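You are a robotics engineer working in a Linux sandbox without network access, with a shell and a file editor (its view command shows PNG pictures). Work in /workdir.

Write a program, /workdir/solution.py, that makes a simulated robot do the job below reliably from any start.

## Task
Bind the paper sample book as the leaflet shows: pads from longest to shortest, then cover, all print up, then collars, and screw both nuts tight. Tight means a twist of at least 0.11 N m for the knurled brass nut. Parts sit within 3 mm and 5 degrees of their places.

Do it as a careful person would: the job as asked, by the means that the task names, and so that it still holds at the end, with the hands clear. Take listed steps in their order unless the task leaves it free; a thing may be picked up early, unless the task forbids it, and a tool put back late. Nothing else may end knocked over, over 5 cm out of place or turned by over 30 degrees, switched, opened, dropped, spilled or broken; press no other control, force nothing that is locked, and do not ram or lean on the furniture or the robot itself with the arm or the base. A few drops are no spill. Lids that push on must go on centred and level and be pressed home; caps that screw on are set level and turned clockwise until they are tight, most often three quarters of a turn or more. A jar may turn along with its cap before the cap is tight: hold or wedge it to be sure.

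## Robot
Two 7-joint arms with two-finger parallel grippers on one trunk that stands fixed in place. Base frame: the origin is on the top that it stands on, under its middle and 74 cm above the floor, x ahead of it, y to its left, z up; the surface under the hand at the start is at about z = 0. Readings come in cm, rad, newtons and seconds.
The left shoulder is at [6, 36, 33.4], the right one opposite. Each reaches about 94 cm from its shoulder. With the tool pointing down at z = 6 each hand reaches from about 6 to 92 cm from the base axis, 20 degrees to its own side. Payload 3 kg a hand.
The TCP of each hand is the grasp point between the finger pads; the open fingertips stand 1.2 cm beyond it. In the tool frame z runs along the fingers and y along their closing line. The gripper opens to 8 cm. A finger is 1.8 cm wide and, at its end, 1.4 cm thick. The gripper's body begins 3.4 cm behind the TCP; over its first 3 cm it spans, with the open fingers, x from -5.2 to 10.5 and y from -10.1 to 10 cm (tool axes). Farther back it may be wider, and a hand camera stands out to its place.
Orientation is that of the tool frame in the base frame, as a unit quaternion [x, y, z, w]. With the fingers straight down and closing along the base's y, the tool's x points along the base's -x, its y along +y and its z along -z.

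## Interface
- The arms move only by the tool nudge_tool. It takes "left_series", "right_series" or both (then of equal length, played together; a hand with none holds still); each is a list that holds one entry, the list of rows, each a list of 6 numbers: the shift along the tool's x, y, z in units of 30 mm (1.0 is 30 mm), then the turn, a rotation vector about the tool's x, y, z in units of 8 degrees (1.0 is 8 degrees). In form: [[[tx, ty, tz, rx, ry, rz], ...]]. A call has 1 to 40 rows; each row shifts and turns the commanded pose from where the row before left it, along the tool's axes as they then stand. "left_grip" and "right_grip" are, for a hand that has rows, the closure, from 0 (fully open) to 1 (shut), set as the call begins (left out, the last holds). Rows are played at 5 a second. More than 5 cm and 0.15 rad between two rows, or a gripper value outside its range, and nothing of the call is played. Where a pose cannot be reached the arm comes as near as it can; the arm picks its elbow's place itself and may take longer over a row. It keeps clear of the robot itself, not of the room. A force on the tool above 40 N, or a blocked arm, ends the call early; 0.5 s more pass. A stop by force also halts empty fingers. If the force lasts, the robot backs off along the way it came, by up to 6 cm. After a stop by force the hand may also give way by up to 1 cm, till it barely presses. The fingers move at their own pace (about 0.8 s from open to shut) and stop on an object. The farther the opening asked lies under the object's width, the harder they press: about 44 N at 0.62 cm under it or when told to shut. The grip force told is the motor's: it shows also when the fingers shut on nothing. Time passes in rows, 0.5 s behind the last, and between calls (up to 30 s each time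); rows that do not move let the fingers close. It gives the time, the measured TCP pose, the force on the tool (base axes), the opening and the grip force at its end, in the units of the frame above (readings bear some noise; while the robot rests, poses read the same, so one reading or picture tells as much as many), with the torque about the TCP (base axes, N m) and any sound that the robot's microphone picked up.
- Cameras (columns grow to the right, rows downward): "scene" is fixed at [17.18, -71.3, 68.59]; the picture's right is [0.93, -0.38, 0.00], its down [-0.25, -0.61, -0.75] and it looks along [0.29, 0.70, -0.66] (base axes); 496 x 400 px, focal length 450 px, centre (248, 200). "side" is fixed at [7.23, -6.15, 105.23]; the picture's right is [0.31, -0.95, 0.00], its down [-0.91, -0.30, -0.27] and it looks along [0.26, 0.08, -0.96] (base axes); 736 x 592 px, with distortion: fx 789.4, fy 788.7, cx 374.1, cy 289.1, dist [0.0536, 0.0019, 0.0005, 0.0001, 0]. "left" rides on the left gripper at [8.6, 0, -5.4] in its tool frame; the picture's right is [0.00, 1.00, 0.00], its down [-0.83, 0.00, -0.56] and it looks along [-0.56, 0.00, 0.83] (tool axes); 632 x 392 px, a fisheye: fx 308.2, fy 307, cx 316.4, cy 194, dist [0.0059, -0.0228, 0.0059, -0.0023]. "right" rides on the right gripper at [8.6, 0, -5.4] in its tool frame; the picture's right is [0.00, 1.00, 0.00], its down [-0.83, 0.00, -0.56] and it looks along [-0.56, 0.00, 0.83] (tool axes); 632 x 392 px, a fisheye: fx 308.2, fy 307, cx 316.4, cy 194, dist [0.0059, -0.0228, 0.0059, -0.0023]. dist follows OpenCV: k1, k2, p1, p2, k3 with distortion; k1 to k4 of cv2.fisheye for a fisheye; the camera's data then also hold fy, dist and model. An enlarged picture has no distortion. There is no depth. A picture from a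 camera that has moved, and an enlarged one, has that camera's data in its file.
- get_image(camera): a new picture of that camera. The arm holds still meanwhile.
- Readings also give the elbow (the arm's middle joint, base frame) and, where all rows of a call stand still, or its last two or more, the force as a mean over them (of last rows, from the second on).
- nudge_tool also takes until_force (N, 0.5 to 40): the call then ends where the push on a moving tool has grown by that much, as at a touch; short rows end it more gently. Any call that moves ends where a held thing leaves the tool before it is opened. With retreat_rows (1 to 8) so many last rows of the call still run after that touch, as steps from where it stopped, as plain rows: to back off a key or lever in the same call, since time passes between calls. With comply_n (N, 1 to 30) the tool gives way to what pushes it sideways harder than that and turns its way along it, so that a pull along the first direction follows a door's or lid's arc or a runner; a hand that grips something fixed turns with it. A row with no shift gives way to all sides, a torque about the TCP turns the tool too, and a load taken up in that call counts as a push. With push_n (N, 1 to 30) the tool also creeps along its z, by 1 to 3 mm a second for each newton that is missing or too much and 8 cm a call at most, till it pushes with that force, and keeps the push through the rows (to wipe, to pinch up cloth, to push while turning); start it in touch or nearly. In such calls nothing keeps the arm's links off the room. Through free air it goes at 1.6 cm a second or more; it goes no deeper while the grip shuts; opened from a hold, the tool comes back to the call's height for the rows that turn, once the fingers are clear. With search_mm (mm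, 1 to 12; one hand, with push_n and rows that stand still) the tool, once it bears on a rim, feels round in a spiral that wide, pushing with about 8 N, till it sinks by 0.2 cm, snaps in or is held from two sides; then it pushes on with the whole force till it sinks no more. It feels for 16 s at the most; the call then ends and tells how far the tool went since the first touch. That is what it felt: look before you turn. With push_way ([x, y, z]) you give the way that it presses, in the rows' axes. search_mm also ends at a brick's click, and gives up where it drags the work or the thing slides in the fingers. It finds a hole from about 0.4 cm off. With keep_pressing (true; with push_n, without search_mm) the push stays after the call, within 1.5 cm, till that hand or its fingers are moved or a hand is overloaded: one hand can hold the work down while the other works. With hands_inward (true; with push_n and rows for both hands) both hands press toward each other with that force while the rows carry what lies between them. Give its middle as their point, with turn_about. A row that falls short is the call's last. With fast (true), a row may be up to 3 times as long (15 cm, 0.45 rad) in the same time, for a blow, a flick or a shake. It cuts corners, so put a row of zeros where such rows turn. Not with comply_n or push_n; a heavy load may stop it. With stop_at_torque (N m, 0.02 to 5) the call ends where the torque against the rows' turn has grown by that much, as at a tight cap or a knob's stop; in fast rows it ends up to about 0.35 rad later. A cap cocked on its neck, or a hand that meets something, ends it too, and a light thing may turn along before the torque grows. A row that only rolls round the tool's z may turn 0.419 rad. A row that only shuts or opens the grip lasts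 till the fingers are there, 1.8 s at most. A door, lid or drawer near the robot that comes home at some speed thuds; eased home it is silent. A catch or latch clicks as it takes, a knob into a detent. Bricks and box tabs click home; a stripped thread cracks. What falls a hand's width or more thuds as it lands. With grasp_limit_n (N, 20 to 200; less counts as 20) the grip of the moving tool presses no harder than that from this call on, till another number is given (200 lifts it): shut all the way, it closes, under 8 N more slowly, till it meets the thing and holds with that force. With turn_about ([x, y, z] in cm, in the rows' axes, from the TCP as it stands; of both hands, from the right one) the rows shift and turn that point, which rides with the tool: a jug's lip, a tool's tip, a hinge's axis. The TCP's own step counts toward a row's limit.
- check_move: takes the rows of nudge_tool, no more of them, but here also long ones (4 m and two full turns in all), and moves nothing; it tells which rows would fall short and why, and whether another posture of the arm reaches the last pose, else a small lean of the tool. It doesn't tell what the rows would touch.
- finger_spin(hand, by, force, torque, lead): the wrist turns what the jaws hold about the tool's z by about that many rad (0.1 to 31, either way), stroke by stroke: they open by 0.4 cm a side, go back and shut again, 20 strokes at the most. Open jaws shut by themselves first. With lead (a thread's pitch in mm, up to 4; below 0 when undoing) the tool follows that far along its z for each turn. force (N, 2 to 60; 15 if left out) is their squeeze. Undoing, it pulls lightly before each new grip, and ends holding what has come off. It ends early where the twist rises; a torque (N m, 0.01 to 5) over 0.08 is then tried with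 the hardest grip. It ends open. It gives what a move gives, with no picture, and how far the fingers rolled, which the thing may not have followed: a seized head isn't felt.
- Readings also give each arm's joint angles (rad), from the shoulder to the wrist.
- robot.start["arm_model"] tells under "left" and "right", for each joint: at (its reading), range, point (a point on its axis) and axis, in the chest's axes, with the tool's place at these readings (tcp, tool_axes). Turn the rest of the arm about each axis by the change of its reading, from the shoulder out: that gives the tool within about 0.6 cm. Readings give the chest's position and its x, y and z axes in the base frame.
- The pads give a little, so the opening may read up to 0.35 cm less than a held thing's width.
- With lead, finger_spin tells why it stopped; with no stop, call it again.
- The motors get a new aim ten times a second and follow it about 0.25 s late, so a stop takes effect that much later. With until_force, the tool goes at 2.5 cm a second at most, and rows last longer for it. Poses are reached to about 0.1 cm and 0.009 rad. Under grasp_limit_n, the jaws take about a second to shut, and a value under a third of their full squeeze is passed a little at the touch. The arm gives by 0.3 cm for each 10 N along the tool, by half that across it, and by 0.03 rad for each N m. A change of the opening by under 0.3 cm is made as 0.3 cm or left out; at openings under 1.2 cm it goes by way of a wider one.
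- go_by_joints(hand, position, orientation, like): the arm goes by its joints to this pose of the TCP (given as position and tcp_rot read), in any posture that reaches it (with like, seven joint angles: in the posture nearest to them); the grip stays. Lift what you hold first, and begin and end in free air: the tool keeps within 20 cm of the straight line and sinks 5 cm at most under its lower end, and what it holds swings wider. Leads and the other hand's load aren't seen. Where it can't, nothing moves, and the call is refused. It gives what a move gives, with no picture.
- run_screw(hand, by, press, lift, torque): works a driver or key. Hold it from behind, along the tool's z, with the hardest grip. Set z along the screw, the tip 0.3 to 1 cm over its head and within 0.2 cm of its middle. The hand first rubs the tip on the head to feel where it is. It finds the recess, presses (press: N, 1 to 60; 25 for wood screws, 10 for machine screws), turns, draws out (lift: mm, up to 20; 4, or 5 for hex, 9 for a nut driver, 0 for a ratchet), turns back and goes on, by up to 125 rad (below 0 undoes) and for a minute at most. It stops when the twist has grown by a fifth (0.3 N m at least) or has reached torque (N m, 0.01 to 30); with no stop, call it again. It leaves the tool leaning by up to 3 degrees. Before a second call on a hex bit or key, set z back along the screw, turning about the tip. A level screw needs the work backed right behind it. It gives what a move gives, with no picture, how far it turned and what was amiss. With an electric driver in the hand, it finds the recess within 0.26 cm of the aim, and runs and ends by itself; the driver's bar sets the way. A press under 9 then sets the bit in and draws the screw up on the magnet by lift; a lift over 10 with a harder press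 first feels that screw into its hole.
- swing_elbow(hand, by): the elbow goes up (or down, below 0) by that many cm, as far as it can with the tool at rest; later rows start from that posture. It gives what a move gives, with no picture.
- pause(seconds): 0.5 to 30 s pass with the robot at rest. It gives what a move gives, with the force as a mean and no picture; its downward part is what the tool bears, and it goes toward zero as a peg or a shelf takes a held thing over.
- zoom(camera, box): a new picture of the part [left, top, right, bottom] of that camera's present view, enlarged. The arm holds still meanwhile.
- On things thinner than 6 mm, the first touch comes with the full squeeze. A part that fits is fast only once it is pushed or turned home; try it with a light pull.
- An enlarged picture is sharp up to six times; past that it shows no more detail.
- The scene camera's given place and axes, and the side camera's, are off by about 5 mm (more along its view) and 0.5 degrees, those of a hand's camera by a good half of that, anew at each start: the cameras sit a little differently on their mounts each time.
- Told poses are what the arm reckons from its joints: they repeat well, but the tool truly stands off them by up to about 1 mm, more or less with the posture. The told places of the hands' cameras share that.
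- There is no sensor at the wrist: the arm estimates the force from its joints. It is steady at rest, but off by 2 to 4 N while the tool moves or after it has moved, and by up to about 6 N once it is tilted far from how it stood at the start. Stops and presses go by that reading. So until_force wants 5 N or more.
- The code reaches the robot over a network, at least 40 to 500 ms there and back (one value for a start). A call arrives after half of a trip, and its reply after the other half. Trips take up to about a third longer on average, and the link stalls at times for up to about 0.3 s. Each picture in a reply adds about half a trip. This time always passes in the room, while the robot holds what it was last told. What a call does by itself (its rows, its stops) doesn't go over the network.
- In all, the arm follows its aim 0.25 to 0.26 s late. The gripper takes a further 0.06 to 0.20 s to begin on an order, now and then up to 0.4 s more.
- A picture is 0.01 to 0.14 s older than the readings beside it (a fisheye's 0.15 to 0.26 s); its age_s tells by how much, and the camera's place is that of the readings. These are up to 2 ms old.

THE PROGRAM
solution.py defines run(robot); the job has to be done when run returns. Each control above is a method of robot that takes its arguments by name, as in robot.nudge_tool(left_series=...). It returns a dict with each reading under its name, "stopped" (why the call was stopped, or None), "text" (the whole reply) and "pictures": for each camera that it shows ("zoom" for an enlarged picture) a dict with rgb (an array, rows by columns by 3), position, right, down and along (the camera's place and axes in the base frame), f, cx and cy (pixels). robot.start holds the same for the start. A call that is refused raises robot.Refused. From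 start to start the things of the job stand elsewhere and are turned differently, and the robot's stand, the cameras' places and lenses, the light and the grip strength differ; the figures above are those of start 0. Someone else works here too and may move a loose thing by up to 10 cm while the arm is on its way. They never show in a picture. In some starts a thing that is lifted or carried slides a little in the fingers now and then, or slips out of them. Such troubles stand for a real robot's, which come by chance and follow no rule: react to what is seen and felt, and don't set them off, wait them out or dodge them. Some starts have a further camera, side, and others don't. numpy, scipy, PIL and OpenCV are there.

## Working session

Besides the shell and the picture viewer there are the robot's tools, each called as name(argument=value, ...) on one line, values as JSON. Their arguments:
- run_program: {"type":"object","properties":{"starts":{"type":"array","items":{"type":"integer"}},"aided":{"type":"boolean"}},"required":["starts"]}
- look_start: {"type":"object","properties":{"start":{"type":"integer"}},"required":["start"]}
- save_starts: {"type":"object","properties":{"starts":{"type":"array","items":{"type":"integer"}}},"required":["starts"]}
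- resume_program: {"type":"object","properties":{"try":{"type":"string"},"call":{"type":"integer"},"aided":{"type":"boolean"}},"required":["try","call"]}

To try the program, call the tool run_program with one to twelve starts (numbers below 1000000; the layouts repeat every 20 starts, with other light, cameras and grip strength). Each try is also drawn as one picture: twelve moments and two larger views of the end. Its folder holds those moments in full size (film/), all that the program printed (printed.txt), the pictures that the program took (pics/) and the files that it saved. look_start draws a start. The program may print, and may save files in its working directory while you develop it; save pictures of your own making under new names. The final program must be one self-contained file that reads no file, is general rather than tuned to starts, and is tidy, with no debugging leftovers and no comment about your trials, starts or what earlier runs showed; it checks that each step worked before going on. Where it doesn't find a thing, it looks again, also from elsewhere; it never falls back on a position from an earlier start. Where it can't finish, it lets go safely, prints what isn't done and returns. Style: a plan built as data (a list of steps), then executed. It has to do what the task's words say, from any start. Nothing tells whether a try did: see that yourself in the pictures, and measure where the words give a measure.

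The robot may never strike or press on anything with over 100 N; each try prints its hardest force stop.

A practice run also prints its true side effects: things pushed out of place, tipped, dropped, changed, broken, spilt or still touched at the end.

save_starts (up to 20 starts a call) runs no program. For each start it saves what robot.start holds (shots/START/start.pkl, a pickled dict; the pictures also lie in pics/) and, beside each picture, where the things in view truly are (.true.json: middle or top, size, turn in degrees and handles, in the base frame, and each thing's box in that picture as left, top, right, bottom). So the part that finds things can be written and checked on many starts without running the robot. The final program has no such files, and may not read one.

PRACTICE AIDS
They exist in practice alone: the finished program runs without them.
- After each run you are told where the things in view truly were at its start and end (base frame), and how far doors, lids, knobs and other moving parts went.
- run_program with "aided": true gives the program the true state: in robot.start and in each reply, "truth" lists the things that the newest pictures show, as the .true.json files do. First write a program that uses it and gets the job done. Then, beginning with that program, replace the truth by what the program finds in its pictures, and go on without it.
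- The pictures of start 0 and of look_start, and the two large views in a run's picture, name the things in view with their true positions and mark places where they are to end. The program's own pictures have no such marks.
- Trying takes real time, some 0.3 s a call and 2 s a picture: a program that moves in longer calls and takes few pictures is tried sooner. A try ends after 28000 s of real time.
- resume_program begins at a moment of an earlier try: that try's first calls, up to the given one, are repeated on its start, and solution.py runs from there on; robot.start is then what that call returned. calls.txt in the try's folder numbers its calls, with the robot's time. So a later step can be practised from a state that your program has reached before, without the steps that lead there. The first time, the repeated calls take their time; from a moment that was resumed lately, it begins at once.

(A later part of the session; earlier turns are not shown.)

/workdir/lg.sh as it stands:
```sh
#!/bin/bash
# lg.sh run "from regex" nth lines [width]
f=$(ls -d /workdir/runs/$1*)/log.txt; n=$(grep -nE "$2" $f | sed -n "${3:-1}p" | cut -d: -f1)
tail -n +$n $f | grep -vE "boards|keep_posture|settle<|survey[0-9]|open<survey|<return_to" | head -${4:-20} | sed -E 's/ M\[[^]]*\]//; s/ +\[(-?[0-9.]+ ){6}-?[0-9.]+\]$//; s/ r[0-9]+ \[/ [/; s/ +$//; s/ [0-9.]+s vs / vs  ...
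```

```bash
cd /workdir && F="^fit.*(match_posts<find|refine<find)|^hold|rise<|chk-no|lift<|open<"; ./lg.sh 038_start71 "STEP 3" 1 400 150 | grep -vE "$F" | awk '/fell short/{p=1} p' | head -32; grep -B2 "fell short" runs/038_start71/log.txt runs/038_start79/log.txt -h | cut -c1-200;  echo; ./lg.sh 038_start60 "TESTDROP yellow" 1 30 150 | grep -vE "$F" | head -12; L71=$(ls runs/038_start71/dbg/*match_sheet.jpg | tail -1); L60=$(ls runs/038_start60/dbg/*match_sheet.jpg | sed -n '9p'); ls runs/038_start60/dbg/*match_sheet.jpg | tr '\n' ' ' | sed 's/runs.038_start60.dbg.//g; s/_match_sheet.jpg//g'; echo $L71
```

```text
!! SETBACK the left hand did not get through: it fell short
fit051 match_sheet<find_sheet<add_sheet s0.75 [23.87 -31.48 1.67] y90.2 T0.9 vs green [0.27 0.02 -0.23] y-90 T0
refined green pad 0.73 [23.83 -31.26 1.90] y90.1 T0.0
grasp 8.3s left green pad None
grasp 9.0s left green pad ('cost 0.81', '[0.58 0.00 0.72]', 'pitch 40', '[0.64 0.00 -0.77]', 7.0)
#292 l travel<pick_up<carry_aside t256.0 [23.93 -30.67 6.13] y90 p40 o7.01/0 F[-0 3 -0]
fit053 refine<last_look<pick_up s0.76 [23.68 -31.09 1.86] y89.8 T0.8 vs green [0.08 0.41 -0.04] y-90 T0
refined green pad 0.76 [23.67 -31.09 1.90] y89.8 T0.0
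#295 l feel<take<pick_up t260.7 [23.77 -30.51 2.59] y90 p40 o7.01/0 F[-0 1 0]
#296 l close<take<pick_up t262.5 [23.77 -30.51 2.56] y90 p40 o5.54/26 F[-1 2 0]
fit054 check_load<carry_aside<rearrange s0.64 [23.79 -31.16 5.42] y89.7 T0.2 vs green [0.09 0.34 -0.08] y-90 T0
#301 l travel<put_down<carry_aside t267.0 [40.92 -30.91 6.16] y90 p41 o5.54/26 F[-3 3 -2]
#302 l put_down<carry_aside<rearrange t268.2 [40.94 -30.89 3.84] y90 p41 o5.54/26 F[-1 3 -0]
#303 l feel<put_down<carry_aside t270.7 [40.94 -30.94 2.69] y90 p40 o5.54/27 F[0 1 -2]
#305 l put_down<carry_aside<rearrange t273.2 [40.92 -30.89 6.22] y90 p40 o6.94/0 F[0 3 -1]
fit057 match_sheet<find_sheet<add_sheet s0.87 [41.34 -32.05 1.57] y89.9 T0.5 vs green [0.44 -0.05 -0.33] y-90 T0
refined green pad 0.86 [41.08 -31.74 1.90] y89.9 T0.0
grasp 0.3s left green pad ('cost 0.17', '[0.54 0.00 0.58]', 'pitch 10', '[0.17 0.00 -0.98]', 7.0)
#316 l travel<pick_up<add_sheet t286.4 [41.09 -31.12 5.92] y-90 p10 o7.04/0 F[-0 2 0]
fit059 refine<last_look<pick_up s0.85 [40.96 -31.93 1.84] y90.3 T1.7 vs green [0.06 0.07 -0.06] y-90 T0
refined green pad 0.84 [40.97 -31.94 1.90] y90.3 T0.0
#320 l feel<take<pick_up t292.1 [40.93 -31.39 2.45] y-90 p10 o7.04/0 F[-2 1 1]
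#321 l close<take<pick_up t293.9 [40.95 -31.38 2.46] y-90 p10 o5.53/26 F[-2 1 1]
#325 l travel<sight_posts<enter t298.1 [32.72 -11.80 8.22] y-90 p10 o5.53/26 F[-1 1 0]
!! TESTDROP green pad travel [32.72 -12.34 7.64]
#326 l travel<sight_posts<enter t299.5 [30.91 -7.51 8.63] y-89 p10 o6.33/0 F[-2 1 1]
!! SETBACK the green pad slipped out of the fingers
fit062 match_sheet<find_sheet<add_sheet s0.30 [32.16 -10.04 3.60] y92.2 T22.5 vs green [-0.44 0.26 1.70] y-90 T28
#337 l travel<stand_over<find_sheet t316.6 [36.99 -9.73 16.79] y6 p0 o1.53/0 F[-0 2 0]
fit063 match_sheet<find_sheet<add_sheet s0.26 [32.66 -9.51 1.88] y87.7 T25.8 vs green [0.06 0.79 -0.02] y-90 T28
!! SETBACK the green pad is not to be seen lying print up
fit066 match_sheet<find_sheet<add_sheet s0.81 [50.53 26.12 1.17] y89.0 T2.1 vs yellow [1.13 0.62 -0.73] y-90 T0
  boards [('[36.54 -31.55]', np.float64(-0.1)), ('[36.05 25.70]', np.float64(0.2)), ('[44.25 -2.83]', np.float64(89.8))]
  #222 l settle<take<pick_up t236.2 r317 [23.70 -29.84 6.06] y90 p30 o6.99/0 F[-0 2 0] M[-0.34 -0.01 -0.03]    
!! SETBACK the left hand did not get through: it fell short
--
  boards [('[36.57 24.17]', np.float64(0.1)), ('[36.33 -32.29]', np.float64(-1.0)), ('[44.26 -2.40]', np.float64(90.7))]
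  #452 l settle<take<pick_up t634.6 r745 [48.96 -31.86 5.46] y-90 p-0 o6.99/0 F[1 0 0] M[0.21 0.17 0.06]    
!! SETBACK the left hand did not get through: it fell short

!! TESTDROP yellow pad travel [33.64 8.16 9.44]
#221 l travel<sight_posts<enter t307.9 [30.84 4.67 10.00] y-91 p10 o6.32/0 F[-0 -1 -3]
!! SETBACK the yellow pad slipped out of the fingers
fit063 match_sheet<find_sheet<add_sheet s0.61 [22.17 23.68 6.73] y89.7 T0.2 vs red pa [-1.43 -6.82 4.83] y-90 T0
#232 l travel<stand_over<find_sheet t324.5 [26.28 23.72 21.76] y-0 p0 o1.56/0 F[-1 -0 -2]
fit064 match_sheet<find_sheet<add_sheet s0.42 [22.18 23.77 6.59] y89.5 T2.3 vs red pa [-1.42 -6.73 4.69] y-90 T0
!! SETBACK the yellow pad is not to be seen lying print up
fit067 match_sheet<find_sheet<add_sheet s0.59 [23.82 29.11 1.72] y89.7 T0.3 vs red pa [0.22 -1.39 -0.18] y-90 T0
#256 l travel<stand_over<find_sheet t343.5 [33.70 29.15 13.66] y-0 p25 o1.56/0 F[-1 -2 -2]
fit068 match_sheet<find_sheet<add_sheet s0.44 [23.71 29.04 2.05] y89.8 T1.4 vs red pa [0.11 -1.46 0.15] y-90 T0
!! SETBACK the yellow pad is not to be seen lying print up
fit071 match_sheet<find_sheet<add_sheet s0.79 [51.27 -28.20 0.09] y92.7 T4.5 vs orange [1.87 -1.70 -1.81] y-90 T0
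012 022 031 032 042 047 048 058 063 064 067 068 071 072 075 076 079 080 083 084 087 088 runs/038_start71/dbg/082_match_sheet.jpg
```

```bash
cd /workdir; wc -l src/*.py; cat src/a_geometry.py src/b_shapes.py src/c_things.py
```

```text
   92 src/a_geometry.py
  102 src/b_shapes.py
  130 src/c_things.py
  267 src/d_vision.py
  218 src/e_hands.py
  386 src/f_bench.py
  565 src/g_job.py
  146 src/z_debug.py
 1906 total
"""Bind the paper sample book: stack pads and cover on the posts, add the collars, screw the nuts tight.

All lengths are in cm. Everything is located with the hand cameras, by fitting edge models of
the known parts to the pictures. The left hand assembles; the right hand steadies the book and
fetches what the left cannot reach.
"""
import itertools
from collections import namedtuple
from functools import cached_property

import cv2
import numpy as np
from scipy.spatial.transform import Rotation

X, Y, Z = np.eye(3)


# ---------------------------------------------------------------------------------- geometry

def turn(axis, degrees):
    return Rotation.from_rotvec(np.radians(degrees) * np.asarray(axis, float)).as_matrix()


def rotvec(R):
    return Rotation.from_matrix(R).as_rotvec()


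def unit(v):
    return v / np.maximum(np.linalg.norm(v, axis=-1, keepdims=True), 1e-9)


def angle_between(a, b):
    return np.degrees(np.arccos(np.clip(unit(a) @ unit(b), -1, 1)))


def heading(v):
    return np.degrees(np.arctan2(v[1], v[0]))


def wrap(degrees, middle=0.0):
    return (degrees - middle + 180) % 360 - 180 + middle


def aligning(a, b):
    """The smallest rotation that turns direction a into direction b."""
    return turn(unit(np.cross(a, b) + 1e-7 * Y), angle_between(a, b))


def pointing_down(yaw, pitch=0.0):
    """Tool axes. At yaw 0 the camera is toward -x; pitch leans the wrist away from the camera."""
    return turn(Z, yaw) @ np.diag([-1.0, 1.0, -1.0]) @ turn(Y, pitch)


def box_corners(half):
    return np.array(list(itertools.product((-1, 1), repeat=3))) * half


class Pose:
    def __init__(self, p=(0, 0, 0), R=np.eye(3)):
        self.p, self.R = np.array(p, float), np.array(R, float)

    def __matmul__(self, other):
        if isinstance(other, Pose):
            return Pose(self @ other.p, self.R @ other.R)
        return np.asarray(other, float) @ self.R.T + self.p

    @property
    def inverse(self):
        return Pose(-self.R.T @ self.p, self.R.T)

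    @property
    def yaw(self):
        return heading(self.R[:, 0])

    @property
    def tilt(self):
        return angle_between(self.R[:, 2], Z)

    def shifted(self, by):
        return Pose(self.p + by, self.R)

    def at_height(self, z):
        return Pose([self.p[0], self.p[1], z], self.R)

    def turned(self, R, about):
        return Pose(about + R @ (self.p - about), R @ self.R)


def level(p, yaw):
    return Pose(p, turn(Z, yaw))


# ------------------------------------------------------------------------------------ shapes
# A shape lists, in its own frame, points on the edges that an eye may see, with their directions.

def segment(a, b, spacing):
    a, b = np.array(a, float), np.array(b, float)
    n = max(1, round(np.linalg.norm(b - a) / spacing))
    points = a + (b - a) * ((np.arange(n) + 0.5) / n)[:, None]
    return np.hstack([points, np.tile(unit(b - a), (n, 1))])


def rectangle(centre, half, spacing):
    corners = centre + np.array([(1, 1, 0), (-1, 1, 0), (-1, -1, 0), (1, -1, 0), (1, 1, 0)]) * half
    return np.vstack([segment(a, b, spacing) for a, b in zip(corners, corners[1:])])


def circle(centre, radius, n):
    t = (np.arange(n) + 0.5) * 2 * np.pi / n
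    c, s, o = np.cos(t), np.sin(t), np.zeros(n)
    return np.column_stack([centre[0] + radius * c, centre[1] + radius * s, centre[2] + o, -s, c, o])


class Shape:
    def visible_edges(self, eye):
        edges = self.edges(eye)
        steps = np.geomspace(0.05, 2.0, 16)[:, None, None]
        sight = edges[:, :3] + steps * unit(eye - edges[:, :3])
        return edges[~self.contains(sight).any(axis=0)]


class Slab(Shape):
    """A box about its middle, long along x, with through holes and with ribs (x, y, half sizes, height) on its top."""

    def __init__(self, length, width, thickness, holes=(), ribs=()):
        self.half = np.array([length, width, thickness]) / 2
        self.holes = np.array(holes, float).reshape(-1, 2)
        self.ribs = [(np.array([x, y, (thickness + c) / 2]), np.array([a, b, c / 2])) for x, y, a, b, c in ribs]
        spacing = max(0.3, (length + width) / 80)
        parts = [rectangle(side * self.half * Z, self.half, spacing) for side in (1, -1)]
        parts += [circle((*hole, side * self.half[2]), HOLE_RADIUS, 20) for side in (1, -1) for hole in self.holes]
        parts += [rectangle(middle + half * Z, half, spacing) for middle, half in self.ribs]
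        self.outline = np.vstack(parts)

    def edges(self, eye):
        return self.outline

    def contains(self, points):
        inside = (np.abs(points) < self.half - 0.008).all(axis=-1)
        for hole in self.holes:
            inside &= np.linalg.norm(points[..., :2] - hole, axis=-1) > HOLE_RADIUS + 0.008
        return inside


class Holes(Shape):
    """The upper rims of a sheet's two holes, about the point midway between them."""

    def visible_edges(self, eye):
        return np.vstack([circle((0, y, 0), HOLE_RADIUS, 20) for y in POST_OFFSETS])


class Turned(Shape):
    """A solid of revolution about z, from a rising (z, radius) profile, bored from below."""

    def __init__(self, profile, bore=0.0, bore_top=-np.inf):
        self.z, self.r = np.array(profile, float).T
        self.bore, self.bore_top = bore, bore_top
        self.half = np.array([self.r.max(), self.r.max(), np.ptp(self.z) / 2])
        rings = list(profile) + [(z, bore) for z in self.z[[0, -1]] if z <= bore_top]
        self.rings = np.vstack([circle((0, 0, z), r, int(12 + 28 * r)) for z, r in rings])

    def edges(self, eye):
        parts = [self.rings]
        for z0, z1, r0, r1 in zip(self.z, self.z[1:], self.r, self.r[1:]):
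            if r0 == r1 and np.hypot(*eye[:2]) > r0:
                half_angle = np.arccos(r0 / np.hypot(*eye[:2]))
                for t in np.arctan2(eye[1], eye[0]) + np.array([-half_angle, half_angle]):
                    x, y = r0 * np.cos(t), r0 * np.sin(t)
                    parts.append(segment((x, y, z0), (x, y, z1), 0.12))
        return np.vstack(parts)

    def contains(self, points):
        r, z = np.linalg.norm(points[..., :2], axis=-1), points[..., 2]
        bored = (r < self.bore + 0.008) & (z < self.bore_top + 0.01)
        return (r < np.interp(z, self.z, self.r) - 0.008) & (z > self.z[0]) & (z < self.z[-1]) & ~bored

    def contacts(self, direction):
        """Where a flat jaw touches it that comes from this direction."""
        along = self.rings[:, :3] @ direction
        return self.rings[along > along.max() - 0.04, :3]


class Group(Shape):
    def __init__(self, *members):
        self.members = members
        self.half = np.max([shape.half + np.abs(offset) for shape, offset in members], axis=0)

    def edges(self, eye):
        return np.vstack([s.edges(eye - o) + np.r_[o, 0, 0, 0] for s, o in self.members])

    def contains(self, points):
        return np.any([s.contains(points - o) for s, o in self.members], axis=0)


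# ------------------------------------------------------------------------------------ things
# Sheets have x toward their holes and z out of their print; collars and nuts have z up.
# The book's frame lies midway between the tips of its posts, with x toward that end.

SHEET_WIDTH = 5.6
HOLE_RADIUS = 0.3
HOLE_INSET = 1.2
POST_OFFSETS = (1.8, -1.8)
POST_LENGTH = 6.8
THREAD_LENGTH = 1.25
THREAD_PITCH = 0.08
NUT_SLIP_ON = 0.5
BOARD_TOP = 0.8
RAIL_TOP = 1.6
MAT_TOP = 0.3
TIP_HEIGHT = 7.5
LEAFLET_SLOPE = 63
TOPPLING_LEAN = 35

PADS = [("purple pad", 19.6, (118, 64, 140)), ("blue pad", 18.2, (33, 73, 137)),
        ("green pad", 16.8, (47, 140, 52)), ("yellow pad", 15.4, (235, 205, 30)),
        ("orange pad", 14.0, (185, 88, 14)), ("red pad", 12.6, (168, 34, 23)),
        ("pink pad", 11.2, (235, 160, 162)), ("white pad", 9.8, (195, 186, 156))]
BLACK, WHITE, GREEN = (58, 53, 42), (195, 186, 160), (42, 67, 45)
WOOD, BRASS, STEEL = (165, 132, 86), (195, 142, 42), (165, 152, 122)

COLLAR = Turned([(-0.4, 0.75), (0.4, 0.75)], bore=0.29, bore_top=0.4)
NUT = Turned([(-0.72, 0.65), (-0.52, 0.65), (-0.42, 0.9), (0.62, 0.9), (0.72, 0.8)], bore=0.275, bore_top=0.3)
MIDDLE_SLOTS = (-4.3, 4.3)
COVER_SLOT = 8.5
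PAD_BOARD = Slab(33, 22, BOARD_TOP, ribs=[(0, y, 16.5, 0.4, RAIL_TOP - BOARD_TOP) for y in (-3.2, 3.2)])
COVER_RAILS = [(COVER_SLOT + x, 0, 0.4, 3.5, RAIL_TOP - BOARD_TOP) for x in (-1.6, 1.6)]
COVER_BOARD = Slab(27, 7.5, BOARD_TOP, ribs=COVER_RAILS + [(x, 0, 0.2, 0.2, 0.5) for x in (-11.0, -7.2, -3.4, 0.4)])

Block = namedtuple("Block", "pose half radius")
Block.__doc__ = "An obstacle: a box with rounded corners that reaches down from its top without end."


def post_tip(length):
    return Turned([(-length, 0.245), (-0.1, 0.245), (0.0, 0.15)])


class Thing:
    """Something on the table. `seat` is its place in the book's frame, and it is `bound` once it sits there."""

    def __init__(self, name, shape, colour, height):
        self.name, self.shape, self.colour, self.height = name, shape, colour, height
        self.half = shape.half
        self.pose = self.seat = None
        self.bound = False
        self.tried_grasps, self.mirages = [], []

    @property
    def is_round(self):
        return isinstance(self.shape, Turned)

    @property
    def mouth(self):
        """Where a post enters from below; for a sheet, the point midway between its holes."""
        return np.array([0 if self.is_round else self.half[0] - HOLE_INSET, 0, -self.half[2]])

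    @property
    def corners(self):
        return box_corners(self.half)

    @cached_property
    def grid(self):
        """Points all over its top and its underside."""
        return np.array(list(itertools.product(*[np.linspace(-h, h, int(2.8 * h) + 2) for h in self.half])))

    def doubt(self, pose):
        """Grows with each time that it was sought at this place in vain."""
        return 0.15 * sum(np.linalg.norm(pose.p - p) < self.half[1] + 0.3 for p in self.mirages)

    def lean(self, R):
        """Degrees by which a collar or nut with these axes is off upright."""
        tilt = angle_between(R[:, 2], Z)
        return min(tilt, 180 - tilt) if self.shape is COLLAR else tilt

    def unrest(self, R):
        """Least if a collar or nut with these axes would come to stand when let go, next least if it lies on its side."""
        return min(self.lean(R), TOPPLING_LEAN + abs(self.lean(R) - 90))

    def depth(self, R):
        """How far a collar or nut with these axes reaches below its middle."""
        return self.half[2] * abs(R[2, 2]) + self.half[0] * np.hypot(*R[:2, 2])

    def blocks(self):
        if self.is_round:
            R = self.pose.R
            along = self.half[0] * abs(R[2, 2]) + self.half[2] * np.hypot(*R[:2, 2])
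            half = np.array([along, self.half[0], self.depth(R)])
            return [Block(level(self.pose.p, heading(R[:, 2])), half, half[:2].min() * abs(R[2, 2]) ** 8)]
        return [Block(self.pose @ Pose(middle), half, 0.0) for middle, half in [((0, 0, 0), self.half), *self.shape.ribs]]


def sheet(name, length, thickness, colour):
    holes = [(length / 2 - HOLE_INSET, y) for y in POST_OFFSETS]
    return Thing(name, Slab(length, SHEET_WIDTH, thickness, holes), colour, RAIL_TOP + thickness / 2)


def distances(blocks, points, padding=0.0):
    """How far each point is from the table and the blocks, these widened by the padding; 2 cm at most."""
    nearest = np.minimum(points[..., 2], 2.0)
    flat = points.reshape(-1, 3)
    middle, spread = (flat.max(axis=0) + flat.min(axis=0)) / 2, np.ptp(flat, axis=0) / 2
    for pose, half, radius in blocks:
        gaps = (middle - pose.p) @ pose.R
        if (np.r_[np.abs(gaps[:2]), gaps[2]] - spread @ np.abs(pose.R) - half > 2 + padding).any():
            continue
        local = (points - pose.p) @ pose.R
        beyond = np.abs(local[..., :2]) - half[:2] + radius
        beside = np.linalg.norm(np.maximum(beyond, 0), axis=-1) + np.minimum(beyond.max(axis=-1), 0) - radius - padding
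        above = local[..., 2] - half[2]
        outside = np.hypot(np.maximum(beside, 0), np.maximum(above, 0))
        nearest = np.minimum(nearest, outside + np.minimum(np.maximum(beside, above), 0))
    return nearest


def surface_heights(blocks, places):
    """The height of the topmost surface at each of the places."""
    heights = np.zeros(len(places))
    for pose, half, _ in blocks:
        top, normal = pose @ (half[2] * Z), pose.R[:, 2]
        spots = places + np.outer((top - places) @ normal / normal[2], Z)
        inside = (np.abs((spots - top) @ pose.R[:, :2]) < half[:2]).all(axis=1)
        heights = np.maximum(heights, spots[:, 2] * inside)
    return heights
```

```bash
cd /workdir; cat src/d_vision.py
```

```text
# ------------------------------------------------------------------------------------ vision

Match = namedtuple("Match", "pose score")

FIXED = 1e-3
LOOSE = (1, 1, 1, 12, 12, 6)
ROUGHLY = (0.3, 0.3, 0.3, 12, 12, 12)
LEVEL = (1, 1, 1, FIXED, FIXED, 4)
LYING_FLAT = (1, 1, FIXED, FIXED, FIXED, 4)


class View:
    """A picture with its camera. `free` marks the pixels that the hand itself does not cover."""

    def __init__(self, rgb, camera, focal, centre, dist=None):
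        self.rgb, self.camera, self.focal, self.centre, self.dist = rgb, camera, focal, centre, dist
        self.free = np.ones(rgb.shape[:2], np.uint8)

    def project(self, points):
        d = (np.asarray(points, float) - self.camera.p) @ self.camera.R
        if self.dist is None:
            return self.centre + self.focal * d[..., :2] / np.maximum(d[..., 2:], 0.05)
        theta = np.arctan2(np.linalg.norm(d[..., :2], axis=-1, keepdims=True), d[..., 2:])
        theta = np.minimum(theta, 1.4)
        bent = theta * (1 + sum(k * theta ** (2 * i + 2) for i, k in enumerate(self.dist)))
        return self.centre + self.focal * bent * unit(d[..., :2])

    def scale_at(self, point):
        """Pixels per cm."""
        across = self.project(point + 0.1 * self.camera.R[:, :2].T) - self.project(point)
        return 10 * np.linalg.norm(across, axis=1).min()

    def point_at(self, pixel, z):
        ray = self.camera.R @ np.append((pixel - self.centre) / self.focal, 1)
        return self.camera.p + ray * (z - self.camera.p[2]) / ray[2]

    @staticmethod
    def sample(image, pixels):
        if len(pixels) == 0:
            return np.zeros(0)
        grid = np.asarray(pixels, np.float32).reshape(len(pixels), -1, 2)
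        values = cv2.remap(image, grid[..., 0], grid[..., 1], cv2.INTER_LINEAR)
        return values.reshape(np.shape(pixels)[:-1] + image.shape[2:])

    def sees(self, points):
        return self.sample(self.free, self.project(points)) > 0

    def cover(self, corners):
        """Mark what lies within the outline of these points as hidden."""
        outline = cv2.convexHull(np.clip(self.project(corners), -4000, 4000).astype(np.int32))
        cv2.fillConvexPoly(self.free, outline, 0)

    def without(self, outlines):
        view = View(self.rgb, self.camera, self.focal, self.centre, self.dist)
        view.free = self.free.copy()
        for corners in outlines:
            view.cover(corners)
        return view

    def from_above(self, middle, size, scale):
        """The same sight as a camera that looks straight down would have it, at so many pixels per cm."""
        camera = Pose(self.camera.p, np.diag([1.0, -1.0, -1.0]))
        width, height = (np.array(size) * scale).astype(int)
        centre = np.array([width, height]) / 2 - scale * ((middle - camera.p) @ camera.R)[:2]
        u, v = np.meshgrid(np.arange(width) - width / 2, np.arange(height) - height / 2)
        pixels = self.project(middle + (u[..., None] * X - v[..., None] * Y) / scale)
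        blur = 0.4 * self.scale_at(middle) / scale
        rgb = cv2.GaussianBlur(self.rgb, (0, 0), blur) if blur > 0.5 else self.rgb
        view = View(self.sample(rgb, pixels), camera, np.full(2, scale * (camera.p[2] - middle[2])), centre)
        view.free = self.sample(self.free, pixels)
        return view

    @cached_property
    def edge_field(self):
        """Squared colour gradient, as a vector at twice its angle so that the sign drops out."""
        image = cv2.GaussianBlur(np.log(self.rgb.astype(np.float32) + 20), (0, 0), 0.9)
        grey = image.mean(axis=2, keepdims=True)
        image = grey + 1.6 * (image - grey)
        gx, gy = (cv2.Sobel(image, cv2.CV_32F, *d, scale=1 / 8) for d in ((1, 0), (0, 1)))
        field = np.dstack([(gx * gx - gy * gy).sum(axis=2), 2 * (gx * gy).sum(axis=2)])
        return field * cv2.erode(self.free, np.ones((7, 7), np.uint8))[..., None]

    @cached_property
    def faint(self):
        """The gradient of an edge that is just worth noticing."""
        strength = np.sqrt(np.linalg.norm(self.edge_field, axis=2))
        return max(0.012, 2.5 * np.median(strength[strength > 0]))

    @cached_property
    def soft_field(self):
        """The edge field with all clear edges made alike, and a little blurred."""
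        field = self.edge_field / (np.linalg.norm(self.edge_field, axis=2, keepdims=True) + self.faint ** 2)
        return cv2.split(cv2.GaussianBlur(field, (0, 0), 1.2))

    @cached_property
    def tints(self):
        return tint(self.rgb)

    def colour_contrast(self, thing, pose):
        """How much more a flat thing's colour shows just inside its outline than just outside; 1 at most."""
        t = np.linspace(-1, 1, 15)
        rim = np.array([(a, b, 0) for side in (-1, 1) for s in t for a, b in ((side, s), (s, side))])
        shares = []
        for margin in (-0.6, 1.0):
            spots = pose @ (rim * (thing.half + margin))
            alike = likeness(self.sample(self.tints, self.project(spots)), thing.colour)
            shares.append(np.average(alike, weights=self.sees(spots) + 1e-6))
        return shares[0] - 0.5 * shares[1]

    def drawn(self, shape, pose, anywhere=False):
        """The shape's visible edge points, their pixels and their normals in the picture."""
        edges = shape.visible_edges(pose.inverse @ self.camera.p)
        if not anywhere:
            edges = edges[self.sees(pose @ edges[:, :3])]
        points = pose @ edges[:, :3]
        pixels = self.project(points)
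        along = unit(self.project(points + 0.02 * edges[:, 3:] @ pose.R.T) - pixels)
        return points, pixels, along[:, ::-1] * [1, -1]

    def nearest_edges(self, pixels, normals, reach):
        """Offsets along the normals to the likeliest edges within reach pixels, and how clear they are."""
        offsets = np.linspace(-reach, reach, 2 * int(reach + 1) + 1)
        field = self.sample(self.edge_field, pixels[:, None] + offsets[:, None] * normals[:, None])
        strength = np.sqrt(np.maximum(0, (field * doubled(normals)[:, None]).sum(axis=2)))
        before, here, after = strength[:, :-2], strength[:, 1:-1], strength[:, 2:]
        clarity = here ** 2 / (here ** 2 + self.faint ** 2) * ((here >= before) & (here > after))
        best = (clarity * here ** 0.25 * np.exp(-1.5 * (offsets[1:-1] / reach) ** 2)).argmax(axis=1)
        at = np.arange(len(pixels)), best
        vertex = 0.5 * (before[at] - after[at]) / np.minimum(before[at] - 2 * here[at] + after[at], -1e-9)
        return offsets[best + 1] + np.clip(vertex, -0.5, 0.5) * (offsets[1] - offsets[0]), clarity[at]


def doubled(normals):
    return np.column_stack([normals[:, 0] ** 2 - normals[:, 1] ** 2, 2 * normals[:, 0] * normals[:, 1]])


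def two_directions(normals):
    """Split edge points into those that run along the outline's main direction and the others."""
    directions = doubled(normals)
    major = directions @ directions.mean(axis=0) > 0
    return [major, ~major] if 0 < major.sum() < len(major) else [major | True] * 2


def tint(rgb):
    """Two axes of hue that hardly change with the light and, counting for little, the brightness."""
    rgb = np.asarray(rgb, np.float32)
    brightness = rgb.max(axis=-1, keepdims=True) + 30
    hue = rgb @ np.array([[0.71, -0.71, 0], [0.41, 0.41, -0.82]], np.float32).T / brightness
    return np.concatenate([hue, 0.2 * np.log(brightness)], axis=-1)


def likeness(tints, colour):
    return np.exp(-0.5 * ((tints - tint(colour)) ** 2).sum(axis=-1) / 0.1 ** 2)


def fit(views, shape, pose, freedom, reach, axes=np.eye(3)):
    """Move the shape onto the edges in the views.

    freedom: the expected error of the given pose along (cm) and about (degrees) the axes.
    reach: how far (cm) to look for edges at first. The score is the share of edges confirmed.
    """
    stiffness = 1 / np.r_[freedom[:3], np.radians(freedom[3:])] ** 2
    scales = [view.scale_at(pose.p) for view in views]
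    moved, score = np.zeros(6), 0.0
    for width in np.repeat(np.geomspace(max(reach, 0.07), 0.07, 4), 3):
        normal, gradient, confirmed = np.diag(stiffness), -stiffness * moved, []
        for view, scale in zip(views, scales):
            points, pixels, normals = view.drawn(shape, pose)
            if len(points) < 12:
                continue
            span = max(width * scale, 2.5)
            offsets, clarity = view.nearest_edges(pixels, normals, span)
            motions = [a for a in axes.T] + [np.cross(a, points - pose.p) for a in axes.T]
            J = np.column_stack([((view.project(points + 1e-3 * m) - pixels) * normals).sum(axis=1) * 1e3
                                 for m in motions])
            weights = clarity / (1 + (2.5 * offsets / span) ** 2) / (0.5 * span) ** 2
            normal, gradient = normal + J.T @ (weights[:, None] * J), gradient + J.T @ (weights * offsets)
            close = clarity * np.exp(-0.5 * (offsets / max(0.035 * scale, 1.0)) ** 2)
            confirmed.append(0.5 * close.mean() + 0.5 * min(close[group].mean() for group in two_directions(normals)))
        if not confirmed:
            return Match(pose, 0.0)
        step = np.linalg.solve(normal, gradient)
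        moved += step
        pose = Pose(pose.p + axes @ step[:3], Rotation.from_rotvec(axes @ step[3:]).as_matrix() @ pose.R)
        score = float(np.mean(confirmed))
    return Match(pose, score)


def holes_shown(view, thing, pose):
    """How clearly the holes of a sheet show where this pose has them."""
    return fit([view], Holes(), pose @ Pose(thing.mouth * (1, 1, -1)), (0.2, 0.2, FIXED, FIXED, FIXED, 2), 0.2).score


def shows_print(view, thing, pose):
    """Whether there is lettering near the end of a sheet that has no holes."""
    zone = itertools.product(np.linspace(0.4, 3, 40) - thing.half[0], np.linspace(-2, 2, 40), thing.half[2:])
    strength = np.linalg.norm(view.sample(view.edge_field, view.project(pose @ list(zone))), axis=1)
    return np.sqrt(np.percentile(strength, 95)) > 2.5 * view.faint


def sweep(view, shape, pose, colour=None):
    """Slide the shape, at the height and turn of the pose, over a view from above; gives a score for each pixel.

    Edges of both directions have to be there, so that a mere straight line scores low.
    """
    _, pixels, normals = view.drawn(shape, pose, anywhere=True)
    size = max(view.free.shape)
    offsets = np.round(np.clip(pixels - view.project(pose.p), -size, size)).astype(int)
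    half = np.abs(offsets).max() + 5
    directions, agreement = doubled(normals), []
    for group in two_directions(normals):
        kernel = np.zeros((2 * half + 1, 2 * half + 1, 2), np.float32)
        np.add.at(kernel, (offsets[group, 1] + half, offsets[group, 0] + half), directions[group] / group.sum())
        agreement.append(sum(correlate(*pair) for pair in zip(view.soft_field, cv2.split(kernel))))
    score = 0.65 * np.minimum(*agreement) + 0.35 * np.maximum(*agreement)
    if colour is not None:
        body = np.zeros(kernel.shape[:2], np.float32)
        cv2.fillConvexPoly(body, cv2.convexHull((offsets + half).astype(np.int32)), 1)
        ring = cv2.dilate(body, np.ones((11, 11))) - body
        score += 0.35 * correlate(likeness(view.tints, colour) * view.free, body / body.sum() - 0.5 * ring / ring.sum())
    return score


def correlate(image, kernel):
    return cv2.filter2D(image, -1, kernel, borderType=cv2.BORDER_CONSTANT)


def peak(view, score, pose):
    v, u = np.unravel_index(score.argmax(), score.shape)
    return Match(Pose(view.point_at(np.array([u, v]), pose.p[2]), pose.R), float(score[v, u]))


def search(view, shape, poses, colour, count, apart):
    """The likeliest places of the shape in a view from above; the poses give its heights and turns."""
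    scores = np.array([sweep(view, shape, pose, colour) for pose in poses])
    score, index = scores.max(axis=0), scores.argmax(axis=0)
    found = []
    for _ in range(count):
        v, u = np.unravel_index(score.argmax(), score.shape)
        found.append(peak(view, score, poses[index[v, u]]))
        cv2.circle(score, (int(u), int(v)), int(apart * view.scale_at(poses[0].p)), -9, -1)
    return found


def likeliest(view, shape, poses, colour=None, bonus=0.0):
    """Each of the poses, slid to where it suits a view from above best; the best first."""
    matches = [peak(view, sweep(view, shape, pose, colour) + bonus, pose) for pose in poses]
    return sorted(matches, key=lambda match: -match.score)


def best_of(matches):
    return max(matches, key=lambda match: match.score)


def identify(views, shape, poses, freedom, play, good, axes=np.eye(3)):
    """Fit the shape from the first pose. Unless that turns out good, try all poses, each slid by up to `play` cm."""
    best = fit(views, shape, poses[0], freedom, 0.25, axes)
    if best.score >= good:
        return best
    size = 2 * (np.linalg.norm(shape.half) + play) + 1
    patch = views[0].from_above(poses[0].p, (size, size), np.clip(200 / size, 9, 26))
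    near = np.zeros(patch.free.shape, np.float32)
    cv2.circle(near, (len(near) // 2,) * 2, int(play * len(near) / size), 1, -1)
    starts = likeliest(patch, shape, poses, bonus=near)[:8]
    return best_of([best] + [fit(views, shape, start.pose, freedom, 0.25, axes) for start in starts])
```

```bash
cd /workdir; cat src/e_hands.py
```

```text
# ------------------------------------------------------------------------------------- hands

FINGER_REACH = 1.28
FINGER_HALF_WIDTH = 0.9
FULL_OPENING = 8.0


class Setback(Exception):
    """Something did not go as meant; the step begins again with a fresh look."""


def lofted(first, second, spacing):
    """Points on the faces of the solid between two sections, each given as (z, x from, x to, y from, y to)."""
    counts = (np.maximum(np.abs(np.diff(first[1:])), np.abs(np.diff(second[1:])))[::2] / spacing).astype(int) + 2
    levels = np.linspace(first, second, int(abs(second[0] - first[0]) / (2 * spacing)) + 2)
    return np.array([(x, y, z) for k, (z, x0, x1, y0, y1) in enumerate(levels)
                     for i, x in enumerate(np.linspace(x0, x1, counts[0]))
                     for j, y in enumerate(np.linspace(y0, y1, counts[1]))
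                     if k == 0 or i in (0, counts[0] - 1) or j in (0, counts[1] - 1)])


FINGER_PAD = lofted((FINGER_REACH, -0.9, 0.9, 0, 1.4), (-0.7, -0.9, 0.9, 0, 1.5), 0.4)
FINGER_LINK = lofted((-0.7, -0.9, 0.9, 0.3, 1.5), (-3.4, -1, 1, 1.5, 3.1), 0.8)
HAND_BODY = np.vstack([lofted((-3.0, -2.4, 2.4, -10.4, 10.4), (-8, -2.6, 2.6, -10.4, 10.4), 1.3),
                       lofted((-4.2, -5.6, -2, -2, 2), (-8.7, -5.6, -2, -2, 2), 1.2),
                       lofted((-4.8, 9.2, 10.4, -2.4, 2.4), (-6.1, 6.8, 11, -2.4, 2.4), 1.0),
                       lofted((-9, -5, 5, -5, 5), (-24, -6, 6, -6, 6), 3.5)])


def finger_parts(opening):
    return [(part + opening / 2 * Y) * [1, side, 1] for part in (FINGER_PAD, FINGER_LINK) for side in (1, -1)]


def finger_drop(pitch):
    """How far the fingers' lowest corner lies under the TCP."""
    return FINGER_REACH * np.cos(np.radians(pitch)) + FINGER_HALF_WIDTH * abs(np.sin(np.radians(pitch)))


def sameness(a, b):
    """1 for two tool poses that are alike; falls off as they have the fingers and the wrist in other places."""
    marks = np.array([(0, 2, 1), (0, -2, 1), (0, 0, -2)])
    return max(np.exp(-np.square(a @ marks - b @ (marks * (1, side, 1))).sum(axis=1).max() / 2) for side in (1, -1))


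class Link:
    """The robot, with its latest readings."""

    def __init__(self, robot):
        self.robot, self.reading = robot, robot.start

    def call(self, control, **arguments):
        try:
            reply = getattr(self.robot, control)(**arguments)
        except self.robot.Refused as refusal:
            raise Setback(f"{control} was refused: {refusal}") from refusal
        if "left_position" in reply:
            self.reading = reply
        return reply


class Hand:
    """One arm with its gripper and camera. `aim` follows the commanded pose, `hold` is the load's pose in the tool."""

    def __init__(self, link, side, shoulder, middle_yaw):
        self.link, self.side, self.shoulder, self.middle_yaw = link, side, np.array(shoulder), middle_yaw
        self.aim = self.pose
        self.lens = link.reading["pictures"][side]
        axes = np.column_stack([self.lens["right"], self.lens["down"], self.lens["along"]])
        self.mount = self.pose.inverse @ Pose(self.lens["position"], Rotation.from_matrix(axes).as_matrix())
        self.calibrated = False
        self.load = self.hold = self.taken_at = self.posture = None

    def read(self, name):
        return self.link.reading[f"{self.side}_{name}"]

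    @property
    def pose(self):
        return Pose(self.read("position"), Rotation.from_quat(self.read("tcp_rot")).as_matrix())

    @property
    def opening(self):
        return self.read("opening")

    def yaw_of(self, pose):
        """The tool's yaw, counted the way round that the wrist can go."""
        return wrap(heading(pose.R[:, 1]) - 90, self.middle_yaw)

    def strain(self, pose):
        """Grows as the wrist comes so near the shoulder that the arm can hardly fold enough."""
        return max(0, 31 - np.linalg.norm((pose @ (-20 * Z))[:2] - self.shoulder)) / 3

    def path(self, waypoints, step, swing=7.0):
        poses = []
        for a, b in zip([self.aim, *waypoints], waypoints):
            spin = self.yaw_of(b) - self.yaw_of(a)
            lean = rotvec(turn(Z, -spin) @ b.R @ a.R.T)
            n = int(max(np.linalg.norm(b.p - a.p) / step, np.hypot(spin, np.degrees(np.linalg.norm(lean))) / swing)) + 1
            poses += [Pose(a.p + t * (b.p - a.p), turn(Z, t * spin) @ Rotation.from_rotvec(t * lean).as_matrix() @ a.R)
                      for t in np.arange(1, n + 1) / n]
        return poses

    def rows(self, poses):
        """Rows through the poses, and where they end; the rounding of each row is made up for in the next."""
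        rows, at = [], self.aim
        for pose in poses:
            step = at.inverse @ pose
            shift, spin = np.round(step.p, 2), np.round(rotvec(step.R), 3)
            rows.append([float(v) for v in (*shift / 3, *np.degrees(spin) / 8)])
            at = at @ Pose(shift, Rotation.from_rotvec(spin).as_matrix())
        return rows, at

    def reaches(self, *waypoints):
        rows, _ = self.rows(self.path(waypoints, 60, 50))
        return "fall short" not in self.link.call("check_move", **{f"{self.side}_series": [rows]})["text"]

    def play(self, poses, opening=None, **options):
        """Go through the poses. False if a stop that the options ask for ended the move."""
        if opening is not None:
            options[f"{self.side}_grip"] = float(1 - opening / FULL_OPENING)
        for first in range(0, len(poses), 40):
            rows, end = self.rows(poses[first:first + 40])
            stopped = self.link.call("nudge_tool", **{f"{self.side}_series": [rows]}, **options)["stopped"]
            astray = np.linalg.norm(self.pose.p - end.p) > 0.8 or np.linalg.norm(rotvec(self.pose.R @ end.R.T)) > 0.06
            self.aim = self.pose if stopped or astray else end
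            if self.load and (self.opening < 0.35 or "left the tool" in (stopped or "")):
                self.lose_load()
            if (stopped or astray) and ("until_force" in options or "stop_at_torque" in options):
                return False
            if stopped or astray:
                raise Setback(f"the {self.side} hand did not get through: {stopped or 'it fell short'}")
        return True

    def lose_load(self):
        thing, self.load = self.load, None
        thing.pose = self.pose @ self.hold
        raise Setback(f"the {thing.name} slipped out of the fingers")

    def move(self, *waypoints, step=3.0, **options):
        return self.play(self.path(waypoints, step), **options)

    def feel(self, goal, step=0.12, force=6.5):
        """Go slowly toward the goal until something is in the way; gives how far short of it the tool is."""
        for _ in range(3):
            start = self.aim
            if self.move(goal, step=step, until_force=force):
                return 0.0
            if np.linalg.norm(self.aim.p - start.p) < 0.15:
                break
        return float(np.linalg.norm(self.aim.p - goal.p))

    def settle(self, goal, point=(0, 0, 0), tolerance=0.05):
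        """Go to the goal and trim the aim until this point of the tool is where it should be."""
        self.move(goal, goal, step=1.5)
        for gain in (0.7, 0.5, 0.4, 0.3, 0.3, 0.3):
            error = goal @ point - self.pose @ point
            if np.hypot(*error[:2]) < tolerance and abs(error[2]) < 0.12:
                break
            trimmed = self.aim.shifted(gain * error)
            self.move(trimmed, trimmed)

    def roll(self, degrees, opening):
        """Set the fingers, then turn about the tool's axis; clockwise from above if it points down."""
        angles = np.linspace(0, degrees, int(abs(degrees) / 21) + 2)
        self.play([self.aim @ Pose(R=turn(Z, angle)) for angle in angles], opening, grasp_limit_n=200)

    def open(self, opening):
        self.load = None
        self.move(self.aim, opening=opening)

    def close(self, force):
        self.move(self.aim, opening=0.0, grasp_limit_n=force)

    def rise(self, *heights):
        """Go straight up to the first of these heights that the arm can reach."""
        poses = [self.aim.at_height(z) for z in heights if z > self.aim.p[2]]
        for pose in itertools.islice(filter(self.reaches, poses), 1):
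            self.move(pose, step=0.8)

    def keep_posture(self, goal):
        """Go to the goal by the joints, if the arm has drifted from the posture that it had at the first call."""
        joints = np.array(self.read("joint angles"))
        if self.posture is None:
            self.posture = joints
        if np.abs(joints - self.posture).max() > 0.2 or np.linalg.norm(goal.p - self.aim.p) > 2:
            self.link.call("go_by_joints", hand=self.side, position=goal.p.tolist(), like=self.posture.tolist(),
                           orientation=Rotation.from_matrix(goal.R).as_quat().tolist())
            self.aim = self.pose

    def view_of(self, picture, pose, opening):
        focal = np.array([picture["f"], picture.get("fy", picture["f"])])
        centre = np.array([picture["cx"], picture["cy"]]) - 0.5
        view = View(picture["rgb"], pose @ self.mount, focal, centre, picture.get("dist"))
        for part in finger_parts(opening):
            view.cover(pose @ part)
        return view

    def lens_at(self, pose, opening):
        """The camera's geometry with the tool at this pose, for planning."""
        return self.view_of(self.lens, pose, opening)

    def look(self, points=None):
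        """The camera's whole picture, or an enlarged one of the part that holds the points."""
        if points is None:
            picture = self.link.call("get_image", camera=self.side)["pictures"][self.side]
        else:
            picture = self.link.call("zoom", camera=self.side, box=self.box_around(points))["pictures"]["zoom"]
        view = self.view_of(picture, self.pose, self.opening)
        view.free[view.rgb.max(axis=2) < 5] = 0
        return view

    def box_around(self, points):
        pixels = self.lens_at(self.pose, self.opening).project(points)
        size = np.array(self.lens["rgb"].shape[1::-1])
        middle = np.clip((pixels.min(axis=0) + pixels.max(axis=0)) / 2, 12, size - 12)
        half = np.minimum(np.maximum(np.ptp(pixels, axis=0) / 2 + 8, 45), np.minimum(middle, size - middle))
        return [int(v) for v in (*middle - half, *middle + half)]
```

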